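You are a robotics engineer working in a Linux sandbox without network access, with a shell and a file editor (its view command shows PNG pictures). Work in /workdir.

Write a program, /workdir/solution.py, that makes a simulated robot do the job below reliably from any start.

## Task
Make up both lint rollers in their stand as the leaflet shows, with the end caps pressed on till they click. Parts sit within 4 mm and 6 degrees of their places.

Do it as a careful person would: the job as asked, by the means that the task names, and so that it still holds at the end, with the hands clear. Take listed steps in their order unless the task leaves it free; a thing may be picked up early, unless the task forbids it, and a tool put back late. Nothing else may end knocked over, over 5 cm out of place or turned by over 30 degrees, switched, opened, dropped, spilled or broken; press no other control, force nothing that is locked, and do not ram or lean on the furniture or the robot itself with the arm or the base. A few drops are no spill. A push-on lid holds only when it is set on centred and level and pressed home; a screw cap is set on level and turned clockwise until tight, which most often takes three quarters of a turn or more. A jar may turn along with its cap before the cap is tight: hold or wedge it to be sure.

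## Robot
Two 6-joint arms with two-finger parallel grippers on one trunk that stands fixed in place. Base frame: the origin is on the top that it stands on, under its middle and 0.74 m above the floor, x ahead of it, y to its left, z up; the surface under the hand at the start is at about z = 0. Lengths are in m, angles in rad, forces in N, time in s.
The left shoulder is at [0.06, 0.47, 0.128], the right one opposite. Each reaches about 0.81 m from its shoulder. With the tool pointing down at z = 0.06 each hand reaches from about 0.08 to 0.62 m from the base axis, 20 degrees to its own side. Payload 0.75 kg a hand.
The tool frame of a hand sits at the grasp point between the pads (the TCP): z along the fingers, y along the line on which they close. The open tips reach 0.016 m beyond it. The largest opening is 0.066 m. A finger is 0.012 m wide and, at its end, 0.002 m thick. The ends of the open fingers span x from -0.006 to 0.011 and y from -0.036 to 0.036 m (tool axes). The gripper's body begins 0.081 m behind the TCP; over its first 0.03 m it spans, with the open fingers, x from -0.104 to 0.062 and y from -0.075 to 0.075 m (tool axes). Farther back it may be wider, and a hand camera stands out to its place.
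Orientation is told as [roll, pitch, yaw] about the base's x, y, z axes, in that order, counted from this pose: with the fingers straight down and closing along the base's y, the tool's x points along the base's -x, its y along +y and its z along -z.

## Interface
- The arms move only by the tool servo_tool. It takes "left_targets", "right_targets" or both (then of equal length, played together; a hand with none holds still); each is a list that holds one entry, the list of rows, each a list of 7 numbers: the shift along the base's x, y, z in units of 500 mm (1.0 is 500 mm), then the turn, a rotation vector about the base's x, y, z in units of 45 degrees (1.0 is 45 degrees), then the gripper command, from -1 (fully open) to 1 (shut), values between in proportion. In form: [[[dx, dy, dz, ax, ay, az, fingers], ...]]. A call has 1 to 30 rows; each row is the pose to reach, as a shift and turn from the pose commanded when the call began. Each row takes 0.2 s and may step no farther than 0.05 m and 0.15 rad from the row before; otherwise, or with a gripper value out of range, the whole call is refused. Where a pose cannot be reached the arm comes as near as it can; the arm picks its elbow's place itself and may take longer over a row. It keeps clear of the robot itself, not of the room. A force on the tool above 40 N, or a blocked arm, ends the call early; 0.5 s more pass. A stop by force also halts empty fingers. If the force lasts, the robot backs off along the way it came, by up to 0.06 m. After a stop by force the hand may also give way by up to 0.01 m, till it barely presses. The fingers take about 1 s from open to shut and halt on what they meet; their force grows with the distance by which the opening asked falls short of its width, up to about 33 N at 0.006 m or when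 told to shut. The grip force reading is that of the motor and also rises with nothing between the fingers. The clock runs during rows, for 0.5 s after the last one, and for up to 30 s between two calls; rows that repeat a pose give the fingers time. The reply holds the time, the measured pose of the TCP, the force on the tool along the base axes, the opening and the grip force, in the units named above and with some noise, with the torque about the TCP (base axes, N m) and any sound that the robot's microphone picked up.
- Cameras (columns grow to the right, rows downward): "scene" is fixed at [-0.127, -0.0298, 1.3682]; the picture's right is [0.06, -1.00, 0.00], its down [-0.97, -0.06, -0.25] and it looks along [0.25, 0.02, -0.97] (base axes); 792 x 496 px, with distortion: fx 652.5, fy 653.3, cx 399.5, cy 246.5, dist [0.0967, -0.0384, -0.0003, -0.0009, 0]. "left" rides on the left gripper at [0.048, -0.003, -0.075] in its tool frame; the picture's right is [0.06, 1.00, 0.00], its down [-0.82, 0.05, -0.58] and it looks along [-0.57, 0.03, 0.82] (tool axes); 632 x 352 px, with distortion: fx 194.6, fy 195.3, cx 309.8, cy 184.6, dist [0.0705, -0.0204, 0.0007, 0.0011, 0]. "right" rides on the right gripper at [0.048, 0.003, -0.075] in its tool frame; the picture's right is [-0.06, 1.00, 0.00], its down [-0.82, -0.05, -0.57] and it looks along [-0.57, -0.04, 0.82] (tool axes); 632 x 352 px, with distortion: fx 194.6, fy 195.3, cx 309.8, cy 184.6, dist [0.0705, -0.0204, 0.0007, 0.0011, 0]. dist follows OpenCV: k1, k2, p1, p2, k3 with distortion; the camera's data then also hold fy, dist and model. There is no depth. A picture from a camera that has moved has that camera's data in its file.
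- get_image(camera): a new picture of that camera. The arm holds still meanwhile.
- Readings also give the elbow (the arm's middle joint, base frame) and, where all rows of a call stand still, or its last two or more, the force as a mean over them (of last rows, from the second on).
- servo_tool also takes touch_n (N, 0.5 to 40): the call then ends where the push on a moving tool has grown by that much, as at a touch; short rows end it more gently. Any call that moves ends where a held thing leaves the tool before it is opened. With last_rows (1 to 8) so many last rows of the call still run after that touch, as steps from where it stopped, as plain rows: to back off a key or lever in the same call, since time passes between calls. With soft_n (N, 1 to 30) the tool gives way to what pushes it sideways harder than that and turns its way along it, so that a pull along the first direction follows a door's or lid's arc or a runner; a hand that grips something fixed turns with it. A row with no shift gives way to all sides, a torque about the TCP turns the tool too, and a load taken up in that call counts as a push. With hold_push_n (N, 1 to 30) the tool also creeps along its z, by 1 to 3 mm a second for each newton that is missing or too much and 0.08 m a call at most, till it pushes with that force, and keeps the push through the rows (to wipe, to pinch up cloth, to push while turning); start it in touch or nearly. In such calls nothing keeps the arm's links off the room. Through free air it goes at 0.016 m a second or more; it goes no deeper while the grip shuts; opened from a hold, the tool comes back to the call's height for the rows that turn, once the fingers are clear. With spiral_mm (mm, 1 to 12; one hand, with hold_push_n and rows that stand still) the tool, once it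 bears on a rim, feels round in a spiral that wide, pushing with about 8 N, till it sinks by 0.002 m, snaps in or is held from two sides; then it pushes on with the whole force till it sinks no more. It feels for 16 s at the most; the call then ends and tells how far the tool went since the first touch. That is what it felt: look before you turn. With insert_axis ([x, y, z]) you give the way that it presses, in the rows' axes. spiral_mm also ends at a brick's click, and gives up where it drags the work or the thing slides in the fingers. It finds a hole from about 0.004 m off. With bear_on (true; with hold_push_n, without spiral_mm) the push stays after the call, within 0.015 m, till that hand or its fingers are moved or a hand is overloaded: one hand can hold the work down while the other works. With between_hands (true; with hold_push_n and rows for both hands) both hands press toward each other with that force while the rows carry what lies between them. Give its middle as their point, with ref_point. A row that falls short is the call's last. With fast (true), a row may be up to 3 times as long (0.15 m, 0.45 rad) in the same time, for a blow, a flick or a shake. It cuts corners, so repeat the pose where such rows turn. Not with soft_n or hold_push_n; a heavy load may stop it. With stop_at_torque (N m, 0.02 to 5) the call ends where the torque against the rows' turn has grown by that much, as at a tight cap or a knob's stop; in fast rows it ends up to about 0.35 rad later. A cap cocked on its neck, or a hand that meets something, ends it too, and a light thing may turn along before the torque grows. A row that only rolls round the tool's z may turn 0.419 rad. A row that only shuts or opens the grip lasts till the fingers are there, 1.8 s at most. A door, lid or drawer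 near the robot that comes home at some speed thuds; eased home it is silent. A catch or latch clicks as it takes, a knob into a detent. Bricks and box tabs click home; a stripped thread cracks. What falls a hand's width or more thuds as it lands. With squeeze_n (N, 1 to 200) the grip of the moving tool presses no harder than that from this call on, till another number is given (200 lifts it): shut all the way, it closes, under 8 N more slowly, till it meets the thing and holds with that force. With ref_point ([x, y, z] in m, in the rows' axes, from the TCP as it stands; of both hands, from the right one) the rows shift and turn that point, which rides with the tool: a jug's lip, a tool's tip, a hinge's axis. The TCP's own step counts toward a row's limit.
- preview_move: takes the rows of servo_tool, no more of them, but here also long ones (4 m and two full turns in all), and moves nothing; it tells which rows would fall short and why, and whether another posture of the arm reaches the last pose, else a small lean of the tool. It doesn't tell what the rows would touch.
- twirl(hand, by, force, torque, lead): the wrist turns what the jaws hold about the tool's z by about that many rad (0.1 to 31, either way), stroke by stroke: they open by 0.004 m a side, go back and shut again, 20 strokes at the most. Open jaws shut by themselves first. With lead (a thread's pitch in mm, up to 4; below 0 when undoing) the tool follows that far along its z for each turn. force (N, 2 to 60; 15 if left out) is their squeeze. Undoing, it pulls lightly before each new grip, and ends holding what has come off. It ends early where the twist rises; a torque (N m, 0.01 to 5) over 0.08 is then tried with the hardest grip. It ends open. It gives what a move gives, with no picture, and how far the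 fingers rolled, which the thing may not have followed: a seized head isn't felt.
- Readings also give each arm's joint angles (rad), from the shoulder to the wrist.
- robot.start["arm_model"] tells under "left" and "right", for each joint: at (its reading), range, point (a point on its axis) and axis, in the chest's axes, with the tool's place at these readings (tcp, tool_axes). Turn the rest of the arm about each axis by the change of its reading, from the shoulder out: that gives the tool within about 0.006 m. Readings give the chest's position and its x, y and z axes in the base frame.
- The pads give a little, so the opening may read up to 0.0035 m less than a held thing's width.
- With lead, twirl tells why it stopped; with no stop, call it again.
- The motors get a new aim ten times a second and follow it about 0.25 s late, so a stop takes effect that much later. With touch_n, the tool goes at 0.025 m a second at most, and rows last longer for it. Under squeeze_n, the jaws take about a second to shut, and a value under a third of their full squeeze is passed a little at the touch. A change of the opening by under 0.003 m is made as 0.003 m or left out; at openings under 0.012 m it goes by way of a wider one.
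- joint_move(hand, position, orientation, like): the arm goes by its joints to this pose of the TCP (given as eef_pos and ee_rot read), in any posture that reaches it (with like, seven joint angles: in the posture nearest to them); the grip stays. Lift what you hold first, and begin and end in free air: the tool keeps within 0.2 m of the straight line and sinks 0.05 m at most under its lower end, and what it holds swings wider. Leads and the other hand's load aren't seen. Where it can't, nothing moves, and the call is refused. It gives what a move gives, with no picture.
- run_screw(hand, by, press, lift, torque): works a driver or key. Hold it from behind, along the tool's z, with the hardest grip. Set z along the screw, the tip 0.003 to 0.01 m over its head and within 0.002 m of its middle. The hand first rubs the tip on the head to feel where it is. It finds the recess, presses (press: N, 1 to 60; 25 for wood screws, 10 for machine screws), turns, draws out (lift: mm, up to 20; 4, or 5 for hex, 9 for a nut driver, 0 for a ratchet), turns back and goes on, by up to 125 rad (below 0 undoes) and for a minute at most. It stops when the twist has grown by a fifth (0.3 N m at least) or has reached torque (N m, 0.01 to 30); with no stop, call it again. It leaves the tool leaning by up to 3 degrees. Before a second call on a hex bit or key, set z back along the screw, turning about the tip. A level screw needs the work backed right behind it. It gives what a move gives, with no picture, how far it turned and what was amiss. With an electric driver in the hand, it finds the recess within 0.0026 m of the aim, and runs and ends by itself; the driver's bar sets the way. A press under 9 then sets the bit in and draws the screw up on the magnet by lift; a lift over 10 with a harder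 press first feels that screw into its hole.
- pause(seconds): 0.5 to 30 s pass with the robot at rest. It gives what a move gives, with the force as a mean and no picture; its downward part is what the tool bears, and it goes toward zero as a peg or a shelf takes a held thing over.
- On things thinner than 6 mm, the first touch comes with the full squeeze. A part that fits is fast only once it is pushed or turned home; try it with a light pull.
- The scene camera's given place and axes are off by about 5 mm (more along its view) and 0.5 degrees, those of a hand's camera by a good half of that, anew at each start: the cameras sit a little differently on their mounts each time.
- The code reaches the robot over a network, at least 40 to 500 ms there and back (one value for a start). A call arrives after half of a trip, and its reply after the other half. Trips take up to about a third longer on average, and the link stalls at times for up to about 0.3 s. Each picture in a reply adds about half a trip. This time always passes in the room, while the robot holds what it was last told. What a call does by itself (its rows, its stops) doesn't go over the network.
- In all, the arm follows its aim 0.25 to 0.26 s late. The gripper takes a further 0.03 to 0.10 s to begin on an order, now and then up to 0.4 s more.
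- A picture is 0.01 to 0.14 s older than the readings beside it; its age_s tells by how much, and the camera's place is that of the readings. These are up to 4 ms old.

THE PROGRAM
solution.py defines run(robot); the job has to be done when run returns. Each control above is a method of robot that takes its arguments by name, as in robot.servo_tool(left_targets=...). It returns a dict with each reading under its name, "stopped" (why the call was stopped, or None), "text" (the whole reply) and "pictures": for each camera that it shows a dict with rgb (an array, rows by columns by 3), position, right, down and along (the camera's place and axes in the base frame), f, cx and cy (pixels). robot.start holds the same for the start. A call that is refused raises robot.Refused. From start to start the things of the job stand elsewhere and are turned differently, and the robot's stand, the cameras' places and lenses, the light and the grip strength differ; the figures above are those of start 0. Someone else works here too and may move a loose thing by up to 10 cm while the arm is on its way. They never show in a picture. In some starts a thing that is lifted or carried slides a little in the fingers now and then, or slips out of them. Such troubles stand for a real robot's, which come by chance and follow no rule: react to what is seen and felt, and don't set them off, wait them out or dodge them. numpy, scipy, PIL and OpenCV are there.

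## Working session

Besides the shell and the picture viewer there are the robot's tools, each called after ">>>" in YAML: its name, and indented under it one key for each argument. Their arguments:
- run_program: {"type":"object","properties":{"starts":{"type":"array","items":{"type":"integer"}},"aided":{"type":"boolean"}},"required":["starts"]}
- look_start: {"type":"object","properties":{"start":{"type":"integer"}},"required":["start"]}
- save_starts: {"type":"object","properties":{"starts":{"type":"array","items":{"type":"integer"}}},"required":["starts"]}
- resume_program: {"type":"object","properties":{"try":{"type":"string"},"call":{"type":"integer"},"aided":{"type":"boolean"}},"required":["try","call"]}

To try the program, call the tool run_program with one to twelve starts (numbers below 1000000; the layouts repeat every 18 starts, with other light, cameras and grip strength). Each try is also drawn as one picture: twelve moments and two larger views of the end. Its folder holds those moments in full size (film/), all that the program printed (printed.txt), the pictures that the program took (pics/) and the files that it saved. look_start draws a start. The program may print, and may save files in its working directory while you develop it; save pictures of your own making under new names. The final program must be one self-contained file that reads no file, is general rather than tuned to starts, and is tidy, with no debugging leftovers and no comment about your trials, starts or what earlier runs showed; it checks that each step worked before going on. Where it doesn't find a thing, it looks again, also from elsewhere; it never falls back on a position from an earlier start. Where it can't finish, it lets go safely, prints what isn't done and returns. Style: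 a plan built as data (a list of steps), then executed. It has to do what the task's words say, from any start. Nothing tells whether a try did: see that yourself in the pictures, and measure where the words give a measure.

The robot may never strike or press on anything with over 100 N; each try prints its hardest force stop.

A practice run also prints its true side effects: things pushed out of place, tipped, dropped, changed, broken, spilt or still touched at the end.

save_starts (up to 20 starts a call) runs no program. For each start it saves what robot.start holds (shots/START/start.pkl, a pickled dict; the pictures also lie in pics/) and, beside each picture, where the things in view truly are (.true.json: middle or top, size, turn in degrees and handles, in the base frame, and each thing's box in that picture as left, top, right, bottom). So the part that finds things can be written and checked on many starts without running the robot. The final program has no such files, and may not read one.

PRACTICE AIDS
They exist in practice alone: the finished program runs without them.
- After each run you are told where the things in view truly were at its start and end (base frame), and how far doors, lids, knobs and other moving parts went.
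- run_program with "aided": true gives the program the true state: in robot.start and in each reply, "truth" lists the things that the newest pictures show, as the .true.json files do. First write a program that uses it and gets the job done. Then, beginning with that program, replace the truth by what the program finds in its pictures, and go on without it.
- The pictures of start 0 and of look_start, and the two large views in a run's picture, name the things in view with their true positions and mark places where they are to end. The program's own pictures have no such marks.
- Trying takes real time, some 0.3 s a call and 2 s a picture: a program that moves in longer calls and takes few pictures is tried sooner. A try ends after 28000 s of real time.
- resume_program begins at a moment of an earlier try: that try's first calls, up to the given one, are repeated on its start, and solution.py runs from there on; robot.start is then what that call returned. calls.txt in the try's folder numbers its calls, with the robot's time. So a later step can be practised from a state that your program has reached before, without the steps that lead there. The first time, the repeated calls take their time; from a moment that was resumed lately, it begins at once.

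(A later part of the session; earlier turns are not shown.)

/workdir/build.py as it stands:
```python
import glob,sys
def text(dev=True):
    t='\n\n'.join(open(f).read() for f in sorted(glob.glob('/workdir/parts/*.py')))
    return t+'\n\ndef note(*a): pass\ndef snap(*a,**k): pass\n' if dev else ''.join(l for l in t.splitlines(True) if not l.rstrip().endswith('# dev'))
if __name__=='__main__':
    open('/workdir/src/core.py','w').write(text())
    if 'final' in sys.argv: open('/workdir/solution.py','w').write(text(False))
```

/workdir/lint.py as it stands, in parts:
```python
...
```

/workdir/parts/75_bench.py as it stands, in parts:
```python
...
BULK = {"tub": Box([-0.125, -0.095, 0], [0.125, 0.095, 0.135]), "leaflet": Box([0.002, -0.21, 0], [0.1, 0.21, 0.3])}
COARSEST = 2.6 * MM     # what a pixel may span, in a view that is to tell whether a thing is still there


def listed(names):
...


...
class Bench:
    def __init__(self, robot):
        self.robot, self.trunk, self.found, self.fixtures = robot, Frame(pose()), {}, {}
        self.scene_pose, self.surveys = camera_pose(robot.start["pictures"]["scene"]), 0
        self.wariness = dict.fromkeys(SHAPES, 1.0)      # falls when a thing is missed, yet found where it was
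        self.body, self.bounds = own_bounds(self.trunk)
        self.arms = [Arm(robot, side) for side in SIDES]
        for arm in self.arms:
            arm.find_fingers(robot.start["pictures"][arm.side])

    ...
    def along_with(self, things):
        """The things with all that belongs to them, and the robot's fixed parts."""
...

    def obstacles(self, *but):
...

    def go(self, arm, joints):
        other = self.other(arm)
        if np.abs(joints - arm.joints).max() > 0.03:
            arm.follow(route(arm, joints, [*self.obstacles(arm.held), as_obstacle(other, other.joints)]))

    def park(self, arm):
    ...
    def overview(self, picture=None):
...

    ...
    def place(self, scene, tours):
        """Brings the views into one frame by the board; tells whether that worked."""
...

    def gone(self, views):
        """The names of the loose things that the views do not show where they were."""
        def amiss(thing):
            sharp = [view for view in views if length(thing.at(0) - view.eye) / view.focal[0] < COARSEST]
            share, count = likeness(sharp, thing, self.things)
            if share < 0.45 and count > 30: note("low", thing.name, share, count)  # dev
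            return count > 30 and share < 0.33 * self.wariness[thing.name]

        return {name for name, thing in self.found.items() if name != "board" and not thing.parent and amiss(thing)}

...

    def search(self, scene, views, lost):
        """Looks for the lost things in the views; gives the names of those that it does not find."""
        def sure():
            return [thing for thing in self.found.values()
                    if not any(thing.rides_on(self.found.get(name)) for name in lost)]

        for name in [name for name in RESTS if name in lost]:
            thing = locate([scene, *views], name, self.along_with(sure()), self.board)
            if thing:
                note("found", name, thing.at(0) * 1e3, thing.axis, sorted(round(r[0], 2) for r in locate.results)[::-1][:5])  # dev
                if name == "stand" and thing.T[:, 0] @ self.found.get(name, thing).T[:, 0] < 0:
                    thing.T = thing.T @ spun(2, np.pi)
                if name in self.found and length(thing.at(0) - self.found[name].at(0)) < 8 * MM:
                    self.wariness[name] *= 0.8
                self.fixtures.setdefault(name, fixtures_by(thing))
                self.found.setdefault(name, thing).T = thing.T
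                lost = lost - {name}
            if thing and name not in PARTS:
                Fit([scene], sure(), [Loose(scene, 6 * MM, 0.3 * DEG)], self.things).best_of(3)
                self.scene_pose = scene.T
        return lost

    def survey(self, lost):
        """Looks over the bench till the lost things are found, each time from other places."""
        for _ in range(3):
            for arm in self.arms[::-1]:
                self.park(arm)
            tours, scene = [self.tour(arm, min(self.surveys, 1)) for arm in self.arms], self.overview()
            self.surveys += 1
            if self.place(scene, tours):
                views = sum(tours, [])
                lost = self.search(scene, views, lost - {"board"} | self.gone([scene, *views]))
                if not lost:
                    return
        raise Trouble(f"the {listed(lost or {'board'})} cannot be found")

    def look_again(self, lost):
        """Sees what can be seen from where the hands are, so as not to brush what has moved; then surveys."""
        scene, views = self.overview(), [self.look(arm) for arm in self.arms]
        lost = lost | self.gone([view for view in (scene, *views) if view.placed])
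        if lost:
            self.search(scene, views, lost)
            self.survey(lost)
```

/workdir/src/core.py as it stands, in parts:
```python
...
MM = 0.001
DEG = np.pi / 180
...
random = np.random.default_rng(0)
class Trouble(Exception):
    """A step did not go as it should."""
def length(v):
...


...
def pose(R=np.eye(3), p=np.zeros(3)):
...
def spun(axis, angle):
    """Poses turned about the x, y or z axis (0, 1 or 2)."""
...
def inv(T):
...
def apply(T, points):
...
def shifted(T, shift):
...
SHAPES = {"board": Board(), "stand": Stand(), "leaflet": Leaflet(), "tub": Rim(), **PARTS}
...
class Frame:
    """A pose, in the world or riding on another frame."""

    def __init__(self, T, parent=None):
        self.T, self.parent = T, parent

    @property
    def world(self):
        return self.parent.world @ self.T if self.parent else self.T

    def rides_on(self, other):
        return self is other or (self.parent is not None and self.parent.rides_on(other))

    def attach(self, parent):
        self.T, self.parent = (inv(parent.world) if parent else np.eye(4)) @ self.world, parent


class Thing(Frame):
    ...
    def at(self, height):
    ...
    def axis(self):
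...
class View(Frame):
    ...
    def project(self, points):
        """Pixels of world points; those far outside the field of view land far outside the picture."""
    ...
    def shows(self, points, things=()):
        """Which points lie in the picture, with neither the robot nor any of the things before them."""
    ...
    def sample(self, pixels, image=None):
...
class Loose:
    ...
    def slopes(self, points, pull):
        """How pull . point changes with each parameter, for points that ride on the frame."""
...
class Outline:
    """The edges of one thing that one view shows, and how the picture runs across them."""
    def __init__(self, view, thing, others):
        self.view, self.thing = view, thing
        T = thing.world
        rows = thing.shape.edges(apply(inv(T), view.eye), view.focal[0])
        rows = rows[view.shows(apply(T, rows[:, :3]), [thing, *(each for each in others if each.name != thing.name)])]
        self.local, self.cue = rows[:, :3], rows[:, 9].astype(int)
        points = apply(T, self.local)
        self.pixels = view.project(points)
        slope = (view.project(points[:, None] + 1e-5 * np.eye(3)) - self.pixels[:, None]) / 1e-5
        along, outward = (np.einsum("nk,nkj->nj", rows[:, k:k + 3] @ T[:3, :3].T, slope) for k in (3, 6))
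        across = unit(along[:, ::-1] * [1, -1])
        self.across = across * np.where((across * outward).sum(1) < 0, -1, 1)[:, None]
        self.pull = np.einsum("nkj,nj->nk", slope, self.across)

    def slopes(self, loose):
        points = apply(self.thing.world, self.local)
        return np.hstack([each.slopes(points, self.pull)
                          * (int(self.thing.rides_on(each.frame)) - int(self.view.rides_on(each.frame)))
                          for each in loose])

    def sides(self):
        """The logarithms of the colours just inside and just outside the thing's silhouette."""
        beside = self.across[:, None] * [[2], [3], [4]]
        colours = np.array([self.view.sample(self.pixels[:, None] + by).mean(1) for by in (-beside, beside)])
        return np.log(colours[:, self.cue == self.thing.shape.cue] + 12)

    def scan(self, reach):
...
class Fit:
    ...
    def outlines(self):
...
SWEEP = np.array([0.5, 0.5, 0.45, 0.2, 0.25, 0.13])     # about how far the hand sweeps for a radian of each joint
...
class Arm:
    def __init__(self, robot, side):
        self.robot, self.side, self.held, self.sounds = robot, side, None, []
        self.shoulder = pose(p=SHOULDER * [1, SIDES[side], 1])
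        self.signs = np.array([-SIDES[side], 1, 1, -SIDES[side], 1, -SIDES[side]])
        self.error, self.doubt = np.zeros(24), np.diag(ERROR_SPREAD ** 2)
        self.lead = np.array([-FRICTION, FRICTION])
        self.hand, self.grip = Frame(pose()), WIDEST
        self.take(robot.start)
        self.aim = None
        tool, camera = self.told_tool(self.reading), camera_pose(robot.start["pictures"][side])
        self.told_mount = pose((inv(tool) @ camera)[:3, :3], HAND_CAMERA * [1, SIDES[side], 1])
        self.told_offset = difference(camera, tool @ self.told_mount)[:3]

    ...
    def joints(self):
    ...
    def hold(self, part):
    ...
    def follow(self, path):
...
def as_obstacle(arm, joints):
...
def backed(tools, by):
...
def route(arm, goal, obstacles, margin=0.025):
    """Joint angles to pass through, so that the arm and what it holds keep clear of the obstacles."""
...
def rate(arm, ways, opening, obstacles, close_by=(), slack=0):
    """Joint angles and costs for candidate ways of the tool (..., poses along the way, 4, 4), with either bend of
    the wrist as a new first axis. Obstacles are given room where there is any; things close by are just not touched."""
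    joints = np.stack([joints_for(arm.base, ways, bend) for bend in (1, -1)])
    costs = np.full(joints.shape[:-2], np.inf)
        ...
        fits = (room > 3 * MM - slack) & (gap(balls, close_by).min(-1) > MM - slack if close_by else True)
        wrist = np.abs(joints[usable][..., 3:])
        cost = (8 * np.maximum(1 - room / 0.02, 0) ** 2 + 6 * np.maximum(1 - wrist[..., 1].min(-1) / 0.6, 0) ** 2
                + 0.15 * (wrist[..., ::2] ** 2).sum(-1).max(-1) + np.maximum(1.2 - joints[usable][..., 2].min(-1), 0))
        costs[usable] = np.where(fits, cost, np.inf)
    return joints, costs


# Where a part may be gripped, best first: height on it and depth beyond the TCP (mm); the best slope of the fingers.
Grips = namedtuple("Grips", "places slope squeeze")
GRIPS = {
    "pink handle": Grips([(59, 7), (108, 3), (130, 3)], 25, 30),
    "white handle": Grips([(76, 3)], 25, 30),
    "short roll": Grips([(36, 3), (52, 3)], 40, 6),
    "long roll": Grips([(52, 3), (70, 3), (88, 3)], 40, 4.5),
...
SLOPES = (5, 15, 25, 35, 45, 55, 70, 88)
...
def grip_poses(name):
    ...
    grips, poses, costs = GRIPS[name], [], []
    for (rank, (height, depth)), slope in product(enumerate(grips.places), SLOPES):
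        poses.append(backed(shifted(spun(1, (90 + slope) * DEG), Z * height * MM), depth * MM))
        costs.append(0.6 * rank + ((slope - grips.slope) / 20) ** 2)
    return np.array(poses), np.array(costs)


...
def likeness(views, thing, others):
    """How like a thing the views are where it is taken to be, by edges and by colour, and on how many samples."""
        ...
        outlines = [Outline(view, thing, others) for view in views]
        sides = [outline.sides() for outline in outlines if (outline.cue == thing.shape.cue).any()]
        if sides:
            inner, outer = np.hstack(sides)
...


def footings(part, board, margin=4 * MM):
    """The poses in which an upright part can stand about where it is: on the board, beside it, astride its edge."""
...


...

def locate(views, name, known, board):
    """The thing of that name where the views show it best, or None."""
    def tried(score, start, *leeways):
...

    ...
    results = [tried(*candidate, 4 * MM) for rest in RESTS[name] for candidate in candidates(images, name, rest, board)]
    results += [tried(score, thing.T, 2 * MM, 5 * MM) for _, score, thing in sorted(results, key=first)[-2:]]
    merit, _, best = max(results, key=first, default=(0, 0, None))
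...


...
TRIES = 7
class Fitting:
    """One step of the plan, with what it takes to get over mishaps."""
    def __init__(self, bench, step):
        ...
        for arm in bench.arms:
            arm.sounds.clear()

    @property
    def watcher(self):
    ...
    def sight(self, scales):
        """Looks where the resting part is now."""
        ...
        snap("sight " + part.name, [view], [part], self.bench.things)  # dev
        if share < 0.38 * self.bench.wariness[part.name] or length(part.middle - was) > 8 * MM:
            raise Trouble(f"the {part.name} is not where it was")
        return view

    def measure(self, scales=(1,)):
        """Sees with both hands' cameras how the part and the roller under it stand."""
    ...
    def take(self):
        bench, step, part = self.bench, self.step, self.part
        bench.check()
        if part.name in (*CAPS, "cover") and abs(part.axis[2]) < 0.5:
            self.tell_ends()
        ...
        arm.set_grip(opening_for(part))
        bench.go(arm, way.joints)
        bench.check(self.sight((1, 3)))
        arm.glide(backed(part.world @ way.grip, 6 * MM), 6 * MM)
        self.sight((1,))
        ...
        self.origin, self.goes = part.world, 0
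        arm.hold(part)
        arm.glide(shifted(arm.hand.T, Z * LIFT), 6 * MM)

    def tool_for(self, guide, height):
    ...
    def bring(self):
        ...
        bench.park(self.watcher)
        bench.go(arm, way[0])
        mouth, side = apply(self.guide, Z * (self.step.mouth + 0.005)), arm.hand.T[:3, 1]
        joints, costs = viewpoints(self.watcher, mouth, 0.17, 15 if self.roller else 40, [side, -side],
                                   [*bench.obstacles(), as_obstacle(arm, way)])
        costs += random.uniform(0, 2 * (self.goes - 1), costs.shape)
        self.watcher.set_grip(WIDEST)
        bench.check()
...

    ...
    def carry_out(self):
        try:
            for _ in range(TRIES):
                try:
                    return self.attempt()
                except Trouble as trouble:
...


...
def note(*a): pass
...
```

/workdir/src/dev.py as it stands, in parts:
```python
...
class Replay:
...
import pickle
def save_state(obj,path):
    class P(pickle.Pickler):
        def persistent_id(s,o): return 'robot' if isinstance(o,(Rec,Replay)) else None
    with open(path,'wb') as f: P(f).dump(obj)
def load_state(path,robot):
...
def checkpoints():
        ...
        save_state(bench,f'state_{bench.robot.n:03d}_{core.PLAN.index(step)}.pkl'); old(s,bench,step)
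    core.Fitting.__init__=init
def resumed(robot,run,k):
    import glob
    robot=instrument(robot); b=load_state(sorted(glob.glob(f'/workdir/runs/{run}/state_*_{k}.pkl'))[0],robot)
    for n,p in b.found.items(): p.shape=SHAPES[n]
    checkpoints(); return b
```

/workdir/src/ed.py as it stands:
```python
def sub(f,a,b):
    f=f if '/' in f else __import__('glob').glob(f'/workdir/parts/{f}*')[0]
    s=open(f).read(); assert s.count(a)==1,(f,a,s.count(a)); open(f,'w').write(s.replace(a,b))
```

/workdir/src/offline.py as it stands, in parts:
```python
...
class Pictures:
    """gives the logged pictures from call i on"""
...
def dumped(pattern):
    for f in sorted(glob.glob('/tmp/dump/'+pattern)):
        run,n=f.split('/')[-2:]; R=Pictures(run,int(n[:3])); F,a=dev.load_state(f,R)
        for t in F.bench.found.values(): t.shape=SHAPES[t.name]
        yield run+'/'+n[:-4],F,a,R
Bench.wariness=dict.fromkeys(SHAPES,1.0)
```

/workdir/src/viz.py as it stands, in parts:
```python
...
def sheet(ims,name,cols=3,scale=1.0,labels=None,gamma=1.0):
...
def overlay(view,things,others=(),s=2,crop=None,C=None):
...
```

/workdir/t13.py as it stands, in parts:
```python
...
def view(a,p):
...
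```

View /workdir/pics/a.png

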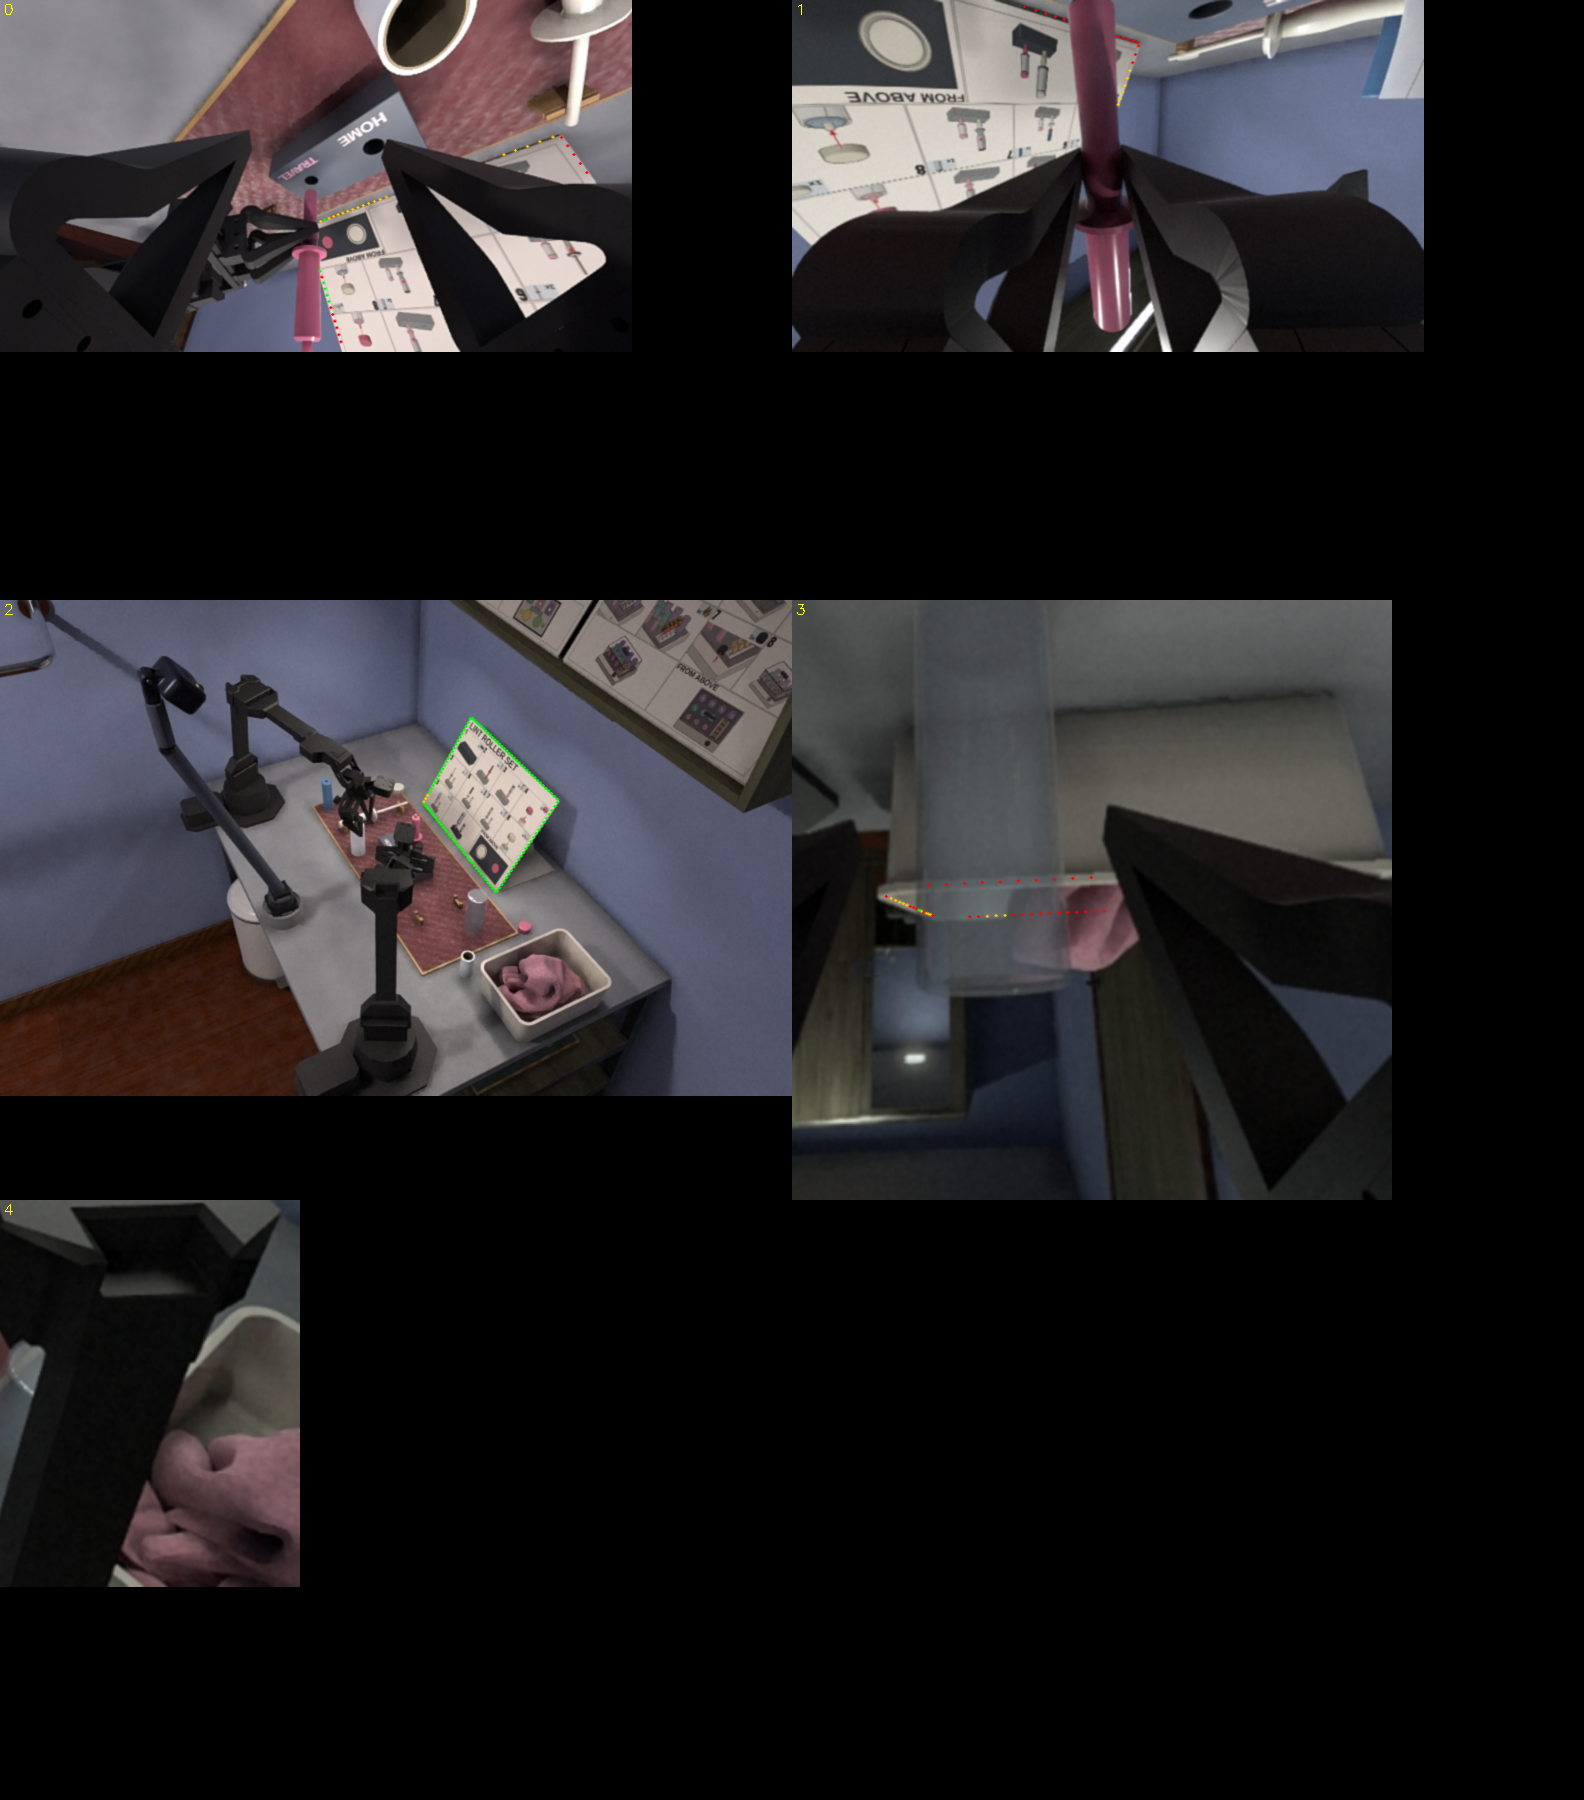

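```bash
cd /workdir && export OMP_NUM_THREADS=1 OPENBLAS_NUM_THREADS=1 && sleep 100; grep ^019 /tmp/dump019.txt | tail -2; cat > t51.py <<'E'
import sys,time; sys.path.insert(0,'/workdir/src')
from offline import *; import viz
ims=[]
for pat in sys.argv[1:]:
  for tag,F,a,R in dumped(pat):
    h=F.roller[0]; print(tag,'before',h.axis[:2]/DEG); V=F.measure(*a); print('after',h.axis[:2]/DEG,F.coarse*1e3,F.foot*1e3,[apply(inv(h.world),t.at(t.shape.height))*1e3 for t in F.roller[1:]])
    for v,s in zip(V[::-1],(5,10)):
        for th in ([],[*F.roller,F.part]): ims.append(viz.overlay(v,th,F.bench.things,s=s,crop=(h.at(F.step.mouth-.004),200//s))[::-1,::-1])
viz.sheet(ims,'a',4,gamma=.6)
E
python3 t51.py '019_start116/412_m*' '019_start116/439_m*'
```

```text
019_start114 466 467
019_start115 434 435Traceback (most recent call last):
  File "/workdir/t51.py", line 9, in <module>
    viz.sheet(ims,'a',4,gamma=.6)
    ~~~~~~~~~^^^^^^^^^^^^^^^^^^^^
  File "/workdir/src/viz.py", line 4, in sheet
    h=max(i.shape[0] for i in ims); w=max(i.shape[1] for i in ims); rows=-(-len(ims)//cols)
ValueError: max() iterable argument is empty
```

View /workdir/pics/a.png

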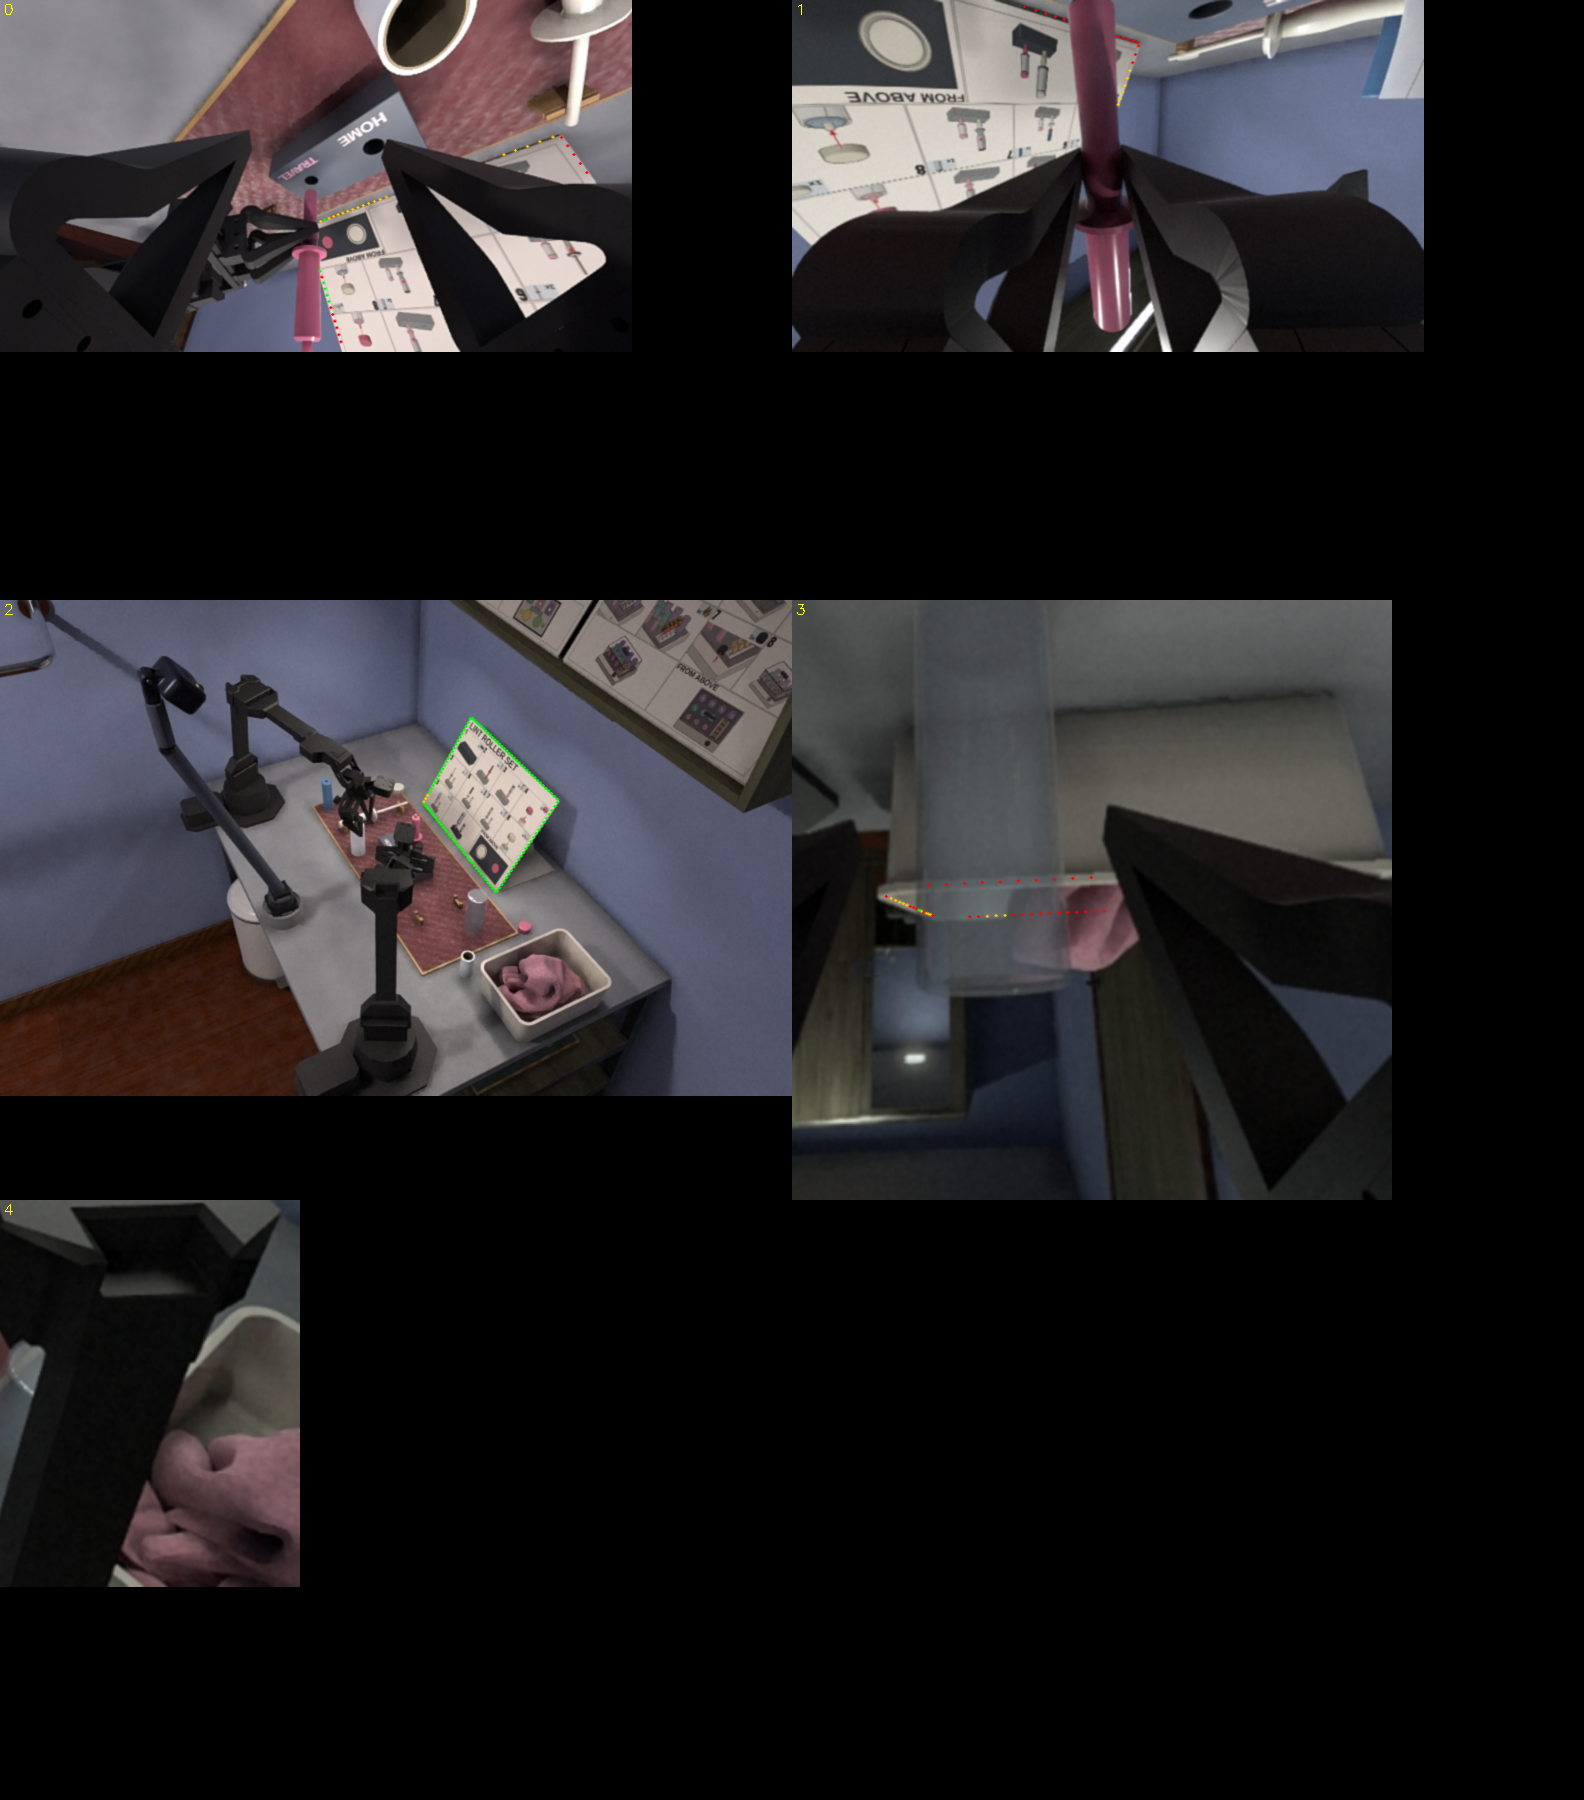

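```bash
cd /workdir && export OMP_NUM_THREADS=1 OPENBLAS_NUM_THREADS=1 && cat > /tmp/e.py <<'E'
import sys,re; sys.path.insert(0,'/workdir/src')
from ed import sub
# --- before/after comparison in the fixed camera
sub('30','''    def sides(self):
        """The logarithms of the colours just inside and just outside the thing's silhouette."""
        beside = self.across[:, None] * [[2], [3], [4]]
        colours = np.array([self.view.sample(self.pixels[:, None] + by).mean(1) for by in (-beside, beside)])
        return np.log(colours[:, self.cue == self.thing.shape.cue] + 12)
''','''    def sides(self, view):
        """The logarithms of the colours just inside and just outside the edges, in a view from the same place."""
        beside = self.across[:, None] * [[2], [3], [4]]
        return np.log([view.sample(self.pixels[:, None] + by).mean(1) + 12 for by in (-beside, beside)])
''')
sub('30','''        points = apply(T, self.local)
        self.pixels = view.project(points)
        slope = (view.project(points[:, None] + 1e-5''','''        self.points = apply(T, self.local)
        self.pixels = view.project(self.points)
        slope = (view.project(self.points[:, None] + 1e-5''')
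sub('30','''        points = apply(self.thing.world, self.local)
        return np.hstack([each.slopes(points, self.pull)''','''        return np.hstack([each.slopes(self.points, self.pull)''')
sub('70','''        sides = [outline.sides() for outline in outlines if (outline.cue == thing.shape.cue).any()]
''','''        sides = [outline.sides(outline.view)[:, outline.cue == thing.shape.cue]
                 for outline in outlines if thing.shape.cue in outline.cue]
''')
sub('70','''def footings(''','''def vanished(outline, view, others):
    """Whether a later view from the same place has lost the contrast that there was across an outline."""
    seen = view.shows(outline.points, [other for other in others if other.name != outline.thing.name])
    if seen.sum() < 15:
        return False
    before, after = (np.subtract(*outline.sides(each))[seen] for each in (outline.view, view))
    kept, full = (np.clip((before * each).sum(1) / (length(before) ** 2 + 0.15 ** 2), -1, 1) for each in (after, before))
    note("kept", outline.thing.name, kept.sum() / full.sum(), full.sum(), seen.sum()) if kept.sum() < vanished.show * full.sum() else 0  # dev
    return kept.sum() < 0.55 * full.sum() - 1


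vanished.show = 0.75  # dev


def footings(''')
sub('70','''def locate(views, name, known, board):
    """The thing of that name where the views show it best, or None."""''','''def locate(views, name, known, board, last_seen=None):
    """The thing of that name where the views show it best, or None."""''')
sub('70','''    results += [tried(score, thing.T, 2''','''    results += [tried(0.3, last_seen.T, 2 * MM)] if last_seen else []
    results += [tried(score, thing.T, 2''')
s=open('/workdir/parts/75_bench.py').read()
a,b=s.index('    def gone(self'),s.index('    def search(self')
s=s[:a]+'''    def gone(self, views, things):
        """The names of those of the things, lying loose, that the views do not show where they were."""
        def amiss(thing):
            share, count = likeness([view for view in views if view.placed], thing, self.things)
            if share < 0.45 and count > 30: note("low", thing.name, share, count)  # dev
            return count > 30 and share < 0.3

        return {thing.name for thing in things if thing is not self.board and not thing.parent and amiss(thing)}

    def moved(self, scene, *close_views):
        """The names of the things that have left their places since the last survey."""
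        return self.gone(close_views, [self.stand]) | {
            name for name, outline in self.outlines.items() if vanished(outline, scene, self.things)}

    def check(self, *close_views):
        moved = self.moved(self.overview(), *close_views)
        if moved:
            raise Trouble(f"the {listed(moved)} has been moved")

'''+s[b:]
open('/workdir/parts/75_bench.py','w').write(s)
sub('75','''COARSEST = 2.6 * MM     # what a pixel may span, in a view that is to tell whether a thing is still there
''','''
''')
sub('75','''        self.wariness = dict.fromkeys(SHAPES, 1.0)      # falls when a thing is missed, yet found where it was
''','')
sub('75','''        self.robot, self.trunk, self.found, self.fixtures = robot, Frame(pose()), {}, {}
''','''        self.robot, self.trunk = robot, Frame(pose())
        self.found, self.fixtures, self.outlines = {}, {}, {}
''')
sub('75','''                if name in self.found and length(thing.at(0) - self.found[name].at(0)) < 8 * MM:
                    self.wariness[name] *= 0.8
''','')
sub('80',' * self.bench.wariness[part.name] or',' or')
sub('75','''            thing = locate([scene, *views], name, self.along_with(sure()), self.board)
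''','''            last_seen = self.found[name] if name in self.outlines else None
            thing = locate([scene, *views], name, self.along_with(sure()), self.board, last_seen)
''')
sub('75','''self.gone([scene, *views]))
                if not lost:
''','''self.gone([scene, *views], self.found.values()))
                if not lost:
                    self.outlines = {name: Outline(scene, thing, self.things)
                                     for name, thing in self.found.items() if not thing.parent}
''')
sub('75','''lost | self.gone([view for view in (scene, *views) if view.placed])''','''lost | self.moved(scene, *views)''')
sub('75','''            self.search(scene, views, lost)
''','''            self.search(scene, views, lost - {"board"})
''')
sub('80','''        arm.hold(part)
''','''        arm.hold(part)
        bench.outlines.pop(part.name, None)
''')
# --- a look before the last stretch
sub('75','''    def go(self, arm, joints):
        other = self.other(arm)
        if np.abs(joints - arm.joints).max() > 0.03:
            arm.follow(route(arm, joints, [*self.obstacles(arm.held), as_obstacle(other, other.joints)]))
''','''    def route(self, arm, joints):
        other = self.other(arm)
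        return route(arm, joints, [*self.obstacles(arm.held), as_obstacle(other, other.joints)])

    def go(self, arm, joints):
        if np.abs(joints - arm.joints).max() > 0.03:
            arm.follow(self.route(arm, joints))

    def approach(self, arm, joints):
        """Goes in among the things, with a look before the last stretch whether they are still where they were."""
        path = [arm.joints, *self.route(arm, joints)]
        back = path[-2] - joints
        path[-1:] = [joints + back * 0.08 / length(back * SWEEP)] if length(back * SWEEP) > 0.11 else []
        arm.follow(path[1:])
        self.check()
        arm.follow([joints])
''')
sub('80','''        bench.go(arm, way.joints)
        bench.check(self.sight((1, 3)))
''','''        bench.approach(arm, way.joints)
        self.sight((1, 3))
''')
sub('80','''        bench.go(arm, way[0])
        mouth, side''','''        bench.approach(arm, way[0])
        mouth, side''')
sub('80','''        bench.check()
        bench.go(self.watcher, cheapest''','''        bench.approach(self.watcher, cheapest''')
sub('80','''is not where it was")
        return view
''','''is not where it was")
''')
# --- planning
sub('60','''np.maximum(1.2 - joints[usable][..., 2].min(-1), 0))''','''12 * np.maximum(1.25 - elbow.min(-1), 0) ** 2)''')
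sub('60','''        wrist = np.abs(joints[usable][..., 3:])
''','''        elbow, wrist = joints[usable][..., 2], np.abs(joints[usable][..., 3:])
''')
sub('60','''# Where a part may be gripped, best first: height on it and depth beyond the TCP (mm); the best slope of the fingers.
Grips = namedtuple("Grips", "places slope squeeze")
GRIPS = {
    "pink handle": Grips([(59, 7), (108, 3), (130, 3)], 25, 30),
    "white handle": Grips([(76, 3)], 25, 30),
''','''# Where a part may be gripped, best first: height on it and depth beyond the TCP (mm) and, under a flange, the steepest
# slope of the fingers that clears it (degrees). Then their best slope, and the squeeze (N).
Place = namedtuple("Place", "height depth steepest", defaults=[90])
Grips = namedtuple("Grips", "places slope squeeze")
GRIPS = {
    "pink handle": Grips([(57, 7, 25), (108, 3), (130, 3)], 25, 30),
    "white handle": Grips([(75, 4, 25), (66, 7, 35)], 25, 30),
''')
sub('60','''    for (rank, (height, depth)), slope in product(enumerate(grips.places), SLOPES):
        poses.append(backed(shifted(spun(1, (90 + slope) * DEG), Z * height * MM), depth * MM))
        costs.append(0.6 * rank + ((slope - grips.slope) / 20) ** 2)
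''','''    for (rank, place), slope in product(enumerate(Place(*place) for place in grips.places), SLOPES):
        if slope <= place.steepest:
            poses.append(backed(shifted(spun(1, (90 + slope) * DEG), Z * place.height * MM), place.depth * MM))
            costs.append(0.6 * rank + ((slope - grips.slope) / 20) ** 2)
''')
sub('60','''        costs[usable] = np.where(fits, cost, np.inf)
''','''        costs[usable] = np.where(fits, cost + random.uniform(0, arm.setbacks, cost.shape), np.inf)
''')
sub('60','''things close by are just not touched."""''','''things close by are just not touched.
    After setbacks the costs are shuffled a little, so that the same way is not chosen again and again."""''')
sub('50','''        self.robot, self.side, self.held, self.sounds = robot, side, None, []
''','''        self.robot, self.side, self.held, self.sounds, self.setbacks = robot, side, None, [], 0
''')
sub('80','''        costs += random.uniform(0, 2 * (self.goes - 1), costs.shape)
''','')
sub('80','''            arm.sounds.clear()
''','''            arm.sounds.clear()
''')
sub('80','''            for _ in range(TRIES):
                try:
''','''            for setbacks in range(TRIES):
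                self.arm.setbacks = self.watcher.setbacks = setbacks
                try:
''')
sub('/workdir/src/offline.py','Bench.wariness=dict.fromkeys(SHAPES,1.0)','Bench.outlines={}; Arm.setbacks=0')
E
python3 /tmp/e.py && python3 build.py && python3 lint.py; grep ^019 /tmp/dump019.txt | tail -2; ls /tmp/dump/019_start116 | tail -1; sed -n 10,17p parts/75_bench.py
```

```text
undefined set()
unused {'coarse', 'run', 'hue'}
019_start114 466 467
019_start115 434 435
391_measure_shortroll.pkl
LOOKOUTS = np.array([(0.34, 0.26, 0.31, 0, 20), (0.14, 0.12, 0.31, -5, 3), (0.26, 0.12, 0.31, 0, 7),
                     (0.36, 0.22, 0.31, -75, 10), (0.36, 0.42, 0.31, -75, 0)])
# What lies in the tub and what props the leaflet up.
BULK = {"tub": Box([-0.125, -0.095, 0], [0.125, 0.095, 0.135]), "leaflet": Box([0.002, -0.21, 0], [0.1, 0.21, 0.3])}



def listed(names):
```

```bash
cd /workdir && export OMP_NUM_THREADS=1 OPENBLAS_NUM_THREADS=1 && cat > /tmp/e.py <<'E'
import sys,re; sys.path.insert(0,'/workdir/src')
from ed import sub
sub('75','\n\n\n\ndef listed','\n\n\ndef listed')
sub('75','''            self.search(scene, views, lost - {"board"})
''','''            self.search(scene, views, lost)
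''')
sub('75','''                    self.outlines = {name: Outline(scene, thing, self.things)
                                     for name, thing in self.found.items() if not thing.parent}
''','''                    self.outlines = {thing.name: Outline(scene, thing, self.things) for thing in self.loose}
''')
sub('75','self.gone([scene, *views], self.found.values())','self.gone([scene, *views], self.loose)')
sub('75','''if thing is not self.board and not thing.parent and amiss(thing)}''','if amiss(thing)}')
sub('75','those of the things, lying loose, that','those of the things that')
sub('75','''    @property
    def things(self):''','''    @property
    def loose(self):
        return [thing for thing in self.found.values() if thing is not self.board and not thing.parent]

    @property
    def things(self):''')
sub('/workdir/src/dev.py','''def persistent_id(s,o): return 'robot' if isinstance(o,(Rec,Replay)) else None''','''def persistent_id(s,o): return 'robot' if isinstance(o,(Rec,Replay)) else 'view' if small and isinstance(o,View) else None''')
sub('/workdir/src/dev.py','def save_state(obj,path):','def save_state(obj,path,small=False):')
sub('/workdir/src/dev.py','''    core.Fitting.__init__=init
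''','''    core.Fitting.__init__=init
    os.makedirs('dump',exist_ok=True)
    def hook(old,name):
        def f(s,*a):
            save_state((s,a),f'dump/{s.bench.robot.n:03d}_{name}_{s.part.name.replace(" ","")}.pkl',True); return old(s,*a)
        return f
    for name in ('measure','sight','tell_ends'): setattr(core.Fitting,name,hook(getattr(core.Fitting,name),name))
''')
sub('/workdir/src/offline.py','''    for f in sorted(glob.glob('/tmp/dump/'+pattern)):
        run,n=f.split('/')[-2:];''','''    for f in sorted(glob.glob('/tmp/dump/'+pattern)+glob.glob('/workdir/runs/'+pattern.replace('/','/dump/'))):
        run,n=f.replace('/dump/','/').split('/')[-2:];''')
E
python3 /tmp/e.py && python3 build.py && cat > t61.py <<'E'
import sys,time,re; sys.path.insert(0,'/workdir/src')
from offline import *
vanished.show=9; D={}; G={}
for run in sorted(glob.glob('runs/01[89]*')):
    f=glob.glob(run+'/state_*_0.pkl')[0]; n=int(f[-9:-6]); R=Pictures(run[5:],n-1); B=dev.load_state(f,R); s=B.overview()
    O={t.name:Outline(s,t,B.things) for t in B.loose}
    for tag,F,a,R in dumped(run[5:]+'/*'):
        if not any(e[0]=='get_image' and e[1]['camera']=='scene' for e in R.L[R.i+1:R.i+(4 if 'measure' in tag else 3)]): continue
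        v=F.bench.overview()
        for name,o in O.items():
            core.note=lambda _,name,r,full,n: (G if F.bench.found[name].parent else D).setdefault(name,[]).append((round(float(r),2),round(float(full)),int(n),tag[9:16]))
            vanished(o,v,F.bench.things)
for k,v in D.items(): print(k,len(v),'there',sorted(v)[:3],'\n      gone',len(G.get(k,[])),sorted(G.get(k,[]))[-3:])
E
python3 t61.py
```

```text
stand 364 there [(-0.14, 12, 16, '107/273'), (0.02, 11, 15, '107/255'), (0.45, 109, 114, '105/283')] 
      gone 0 []
leaflet 387 there [(0.83, 51, 54, '114/435'), (0.84, 87, 99, '109/369'), (0.85, 25, 26, '113/083')] 
      gone 0 []
tub 279 there [(-0.1, 10, 20, '105/299'), (-0.03, 10, 20, '105/331'), (0.39, 20, 31, '105/375')] 
      gone 0 []
spool 160 there [(0.0, 33, 36, '103/334'), (-0.0, 55, 59, '107/371'), (0.02, 44, 50, '100/260')] 
      gone 111 [(0.09, 17, 18, '107/431'), (0.73, 15, 16, '100/376'), (0.88, 15, 16, '100/319')]
pink handle 29 there [(-0.05, 16, 18, '105/078'), (-0.05, 52, 57, '107/080'), (-0.02, 53, 57, '103/082')] 
      gone 230 [(0.2, 16, 17, '108/362'), (0.21, 41, 43, '115/057'), (0.22, 14, 15, '108/145')]
white handle 167 there [(-0.44, 26, 28, '112/229'), (-0.24, 26, 28, '102/216'), (-0.09, 43, 44, '104/243')] 
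      gone 185 [(0.23, 62, 71, '115/357'), (0.27, 62, 71, '115/375'), (0.35, 15, 15, '110/347')]
long roll 224 there [(-0.05, 28, 29, '104/677'), (-0.05, 83, 91, '105/331'), (-0.02, 58, 65, '108/324')] 
      gone 81 [(0.14, 41, 46, '109/398'), (0.14, 41, 46, '109/412'), (0.14, 41, 46, '109/435')]
cover 285 there [(0.24, 15, 29, '112/399'), (0.45, 13, 20, '116/584'), (0.54, 20, 37, '105/383')] 
      gone 10 [(0.13, 69, 88, '100/560'), (0.15, 11, 16, '109/435'), (0.15, 14, 21, '115/399')]
short roll 59 there [(-0.11, 58, 65, '116/412'), (-0.07, 30, 32, '102/123'), (-0.02, 62, 68, '107/184')] 
      gone 209 [(0.79, 11, 18, '113/126'), (0.79, 11, 19, '113/331'), (0.81, 11, 19, '113/096')]
white cap 269 there [(-0.62, 14, 15, '110/206'), (-0.54, 15, 16, '110/178'), (-0.42, 19, 20, '107/473')] 
      gone 48 [(0.19, 25, 26, '113/353'), (0.23, 25, 26, '113/370'), (0.24, 25, 26, '113/331')]
pink cap 88 there [(-0.08, 58, 61, '103/183'), (-0.02, 25, 27, '117/168'), (0.01, 17, 18, '109/228')] 
      gone 169 [(0.16, 29, 31, '109/380'), (0.16, 29, 31, '109/420'), (0.17, 29, 31, '109/302')]
```

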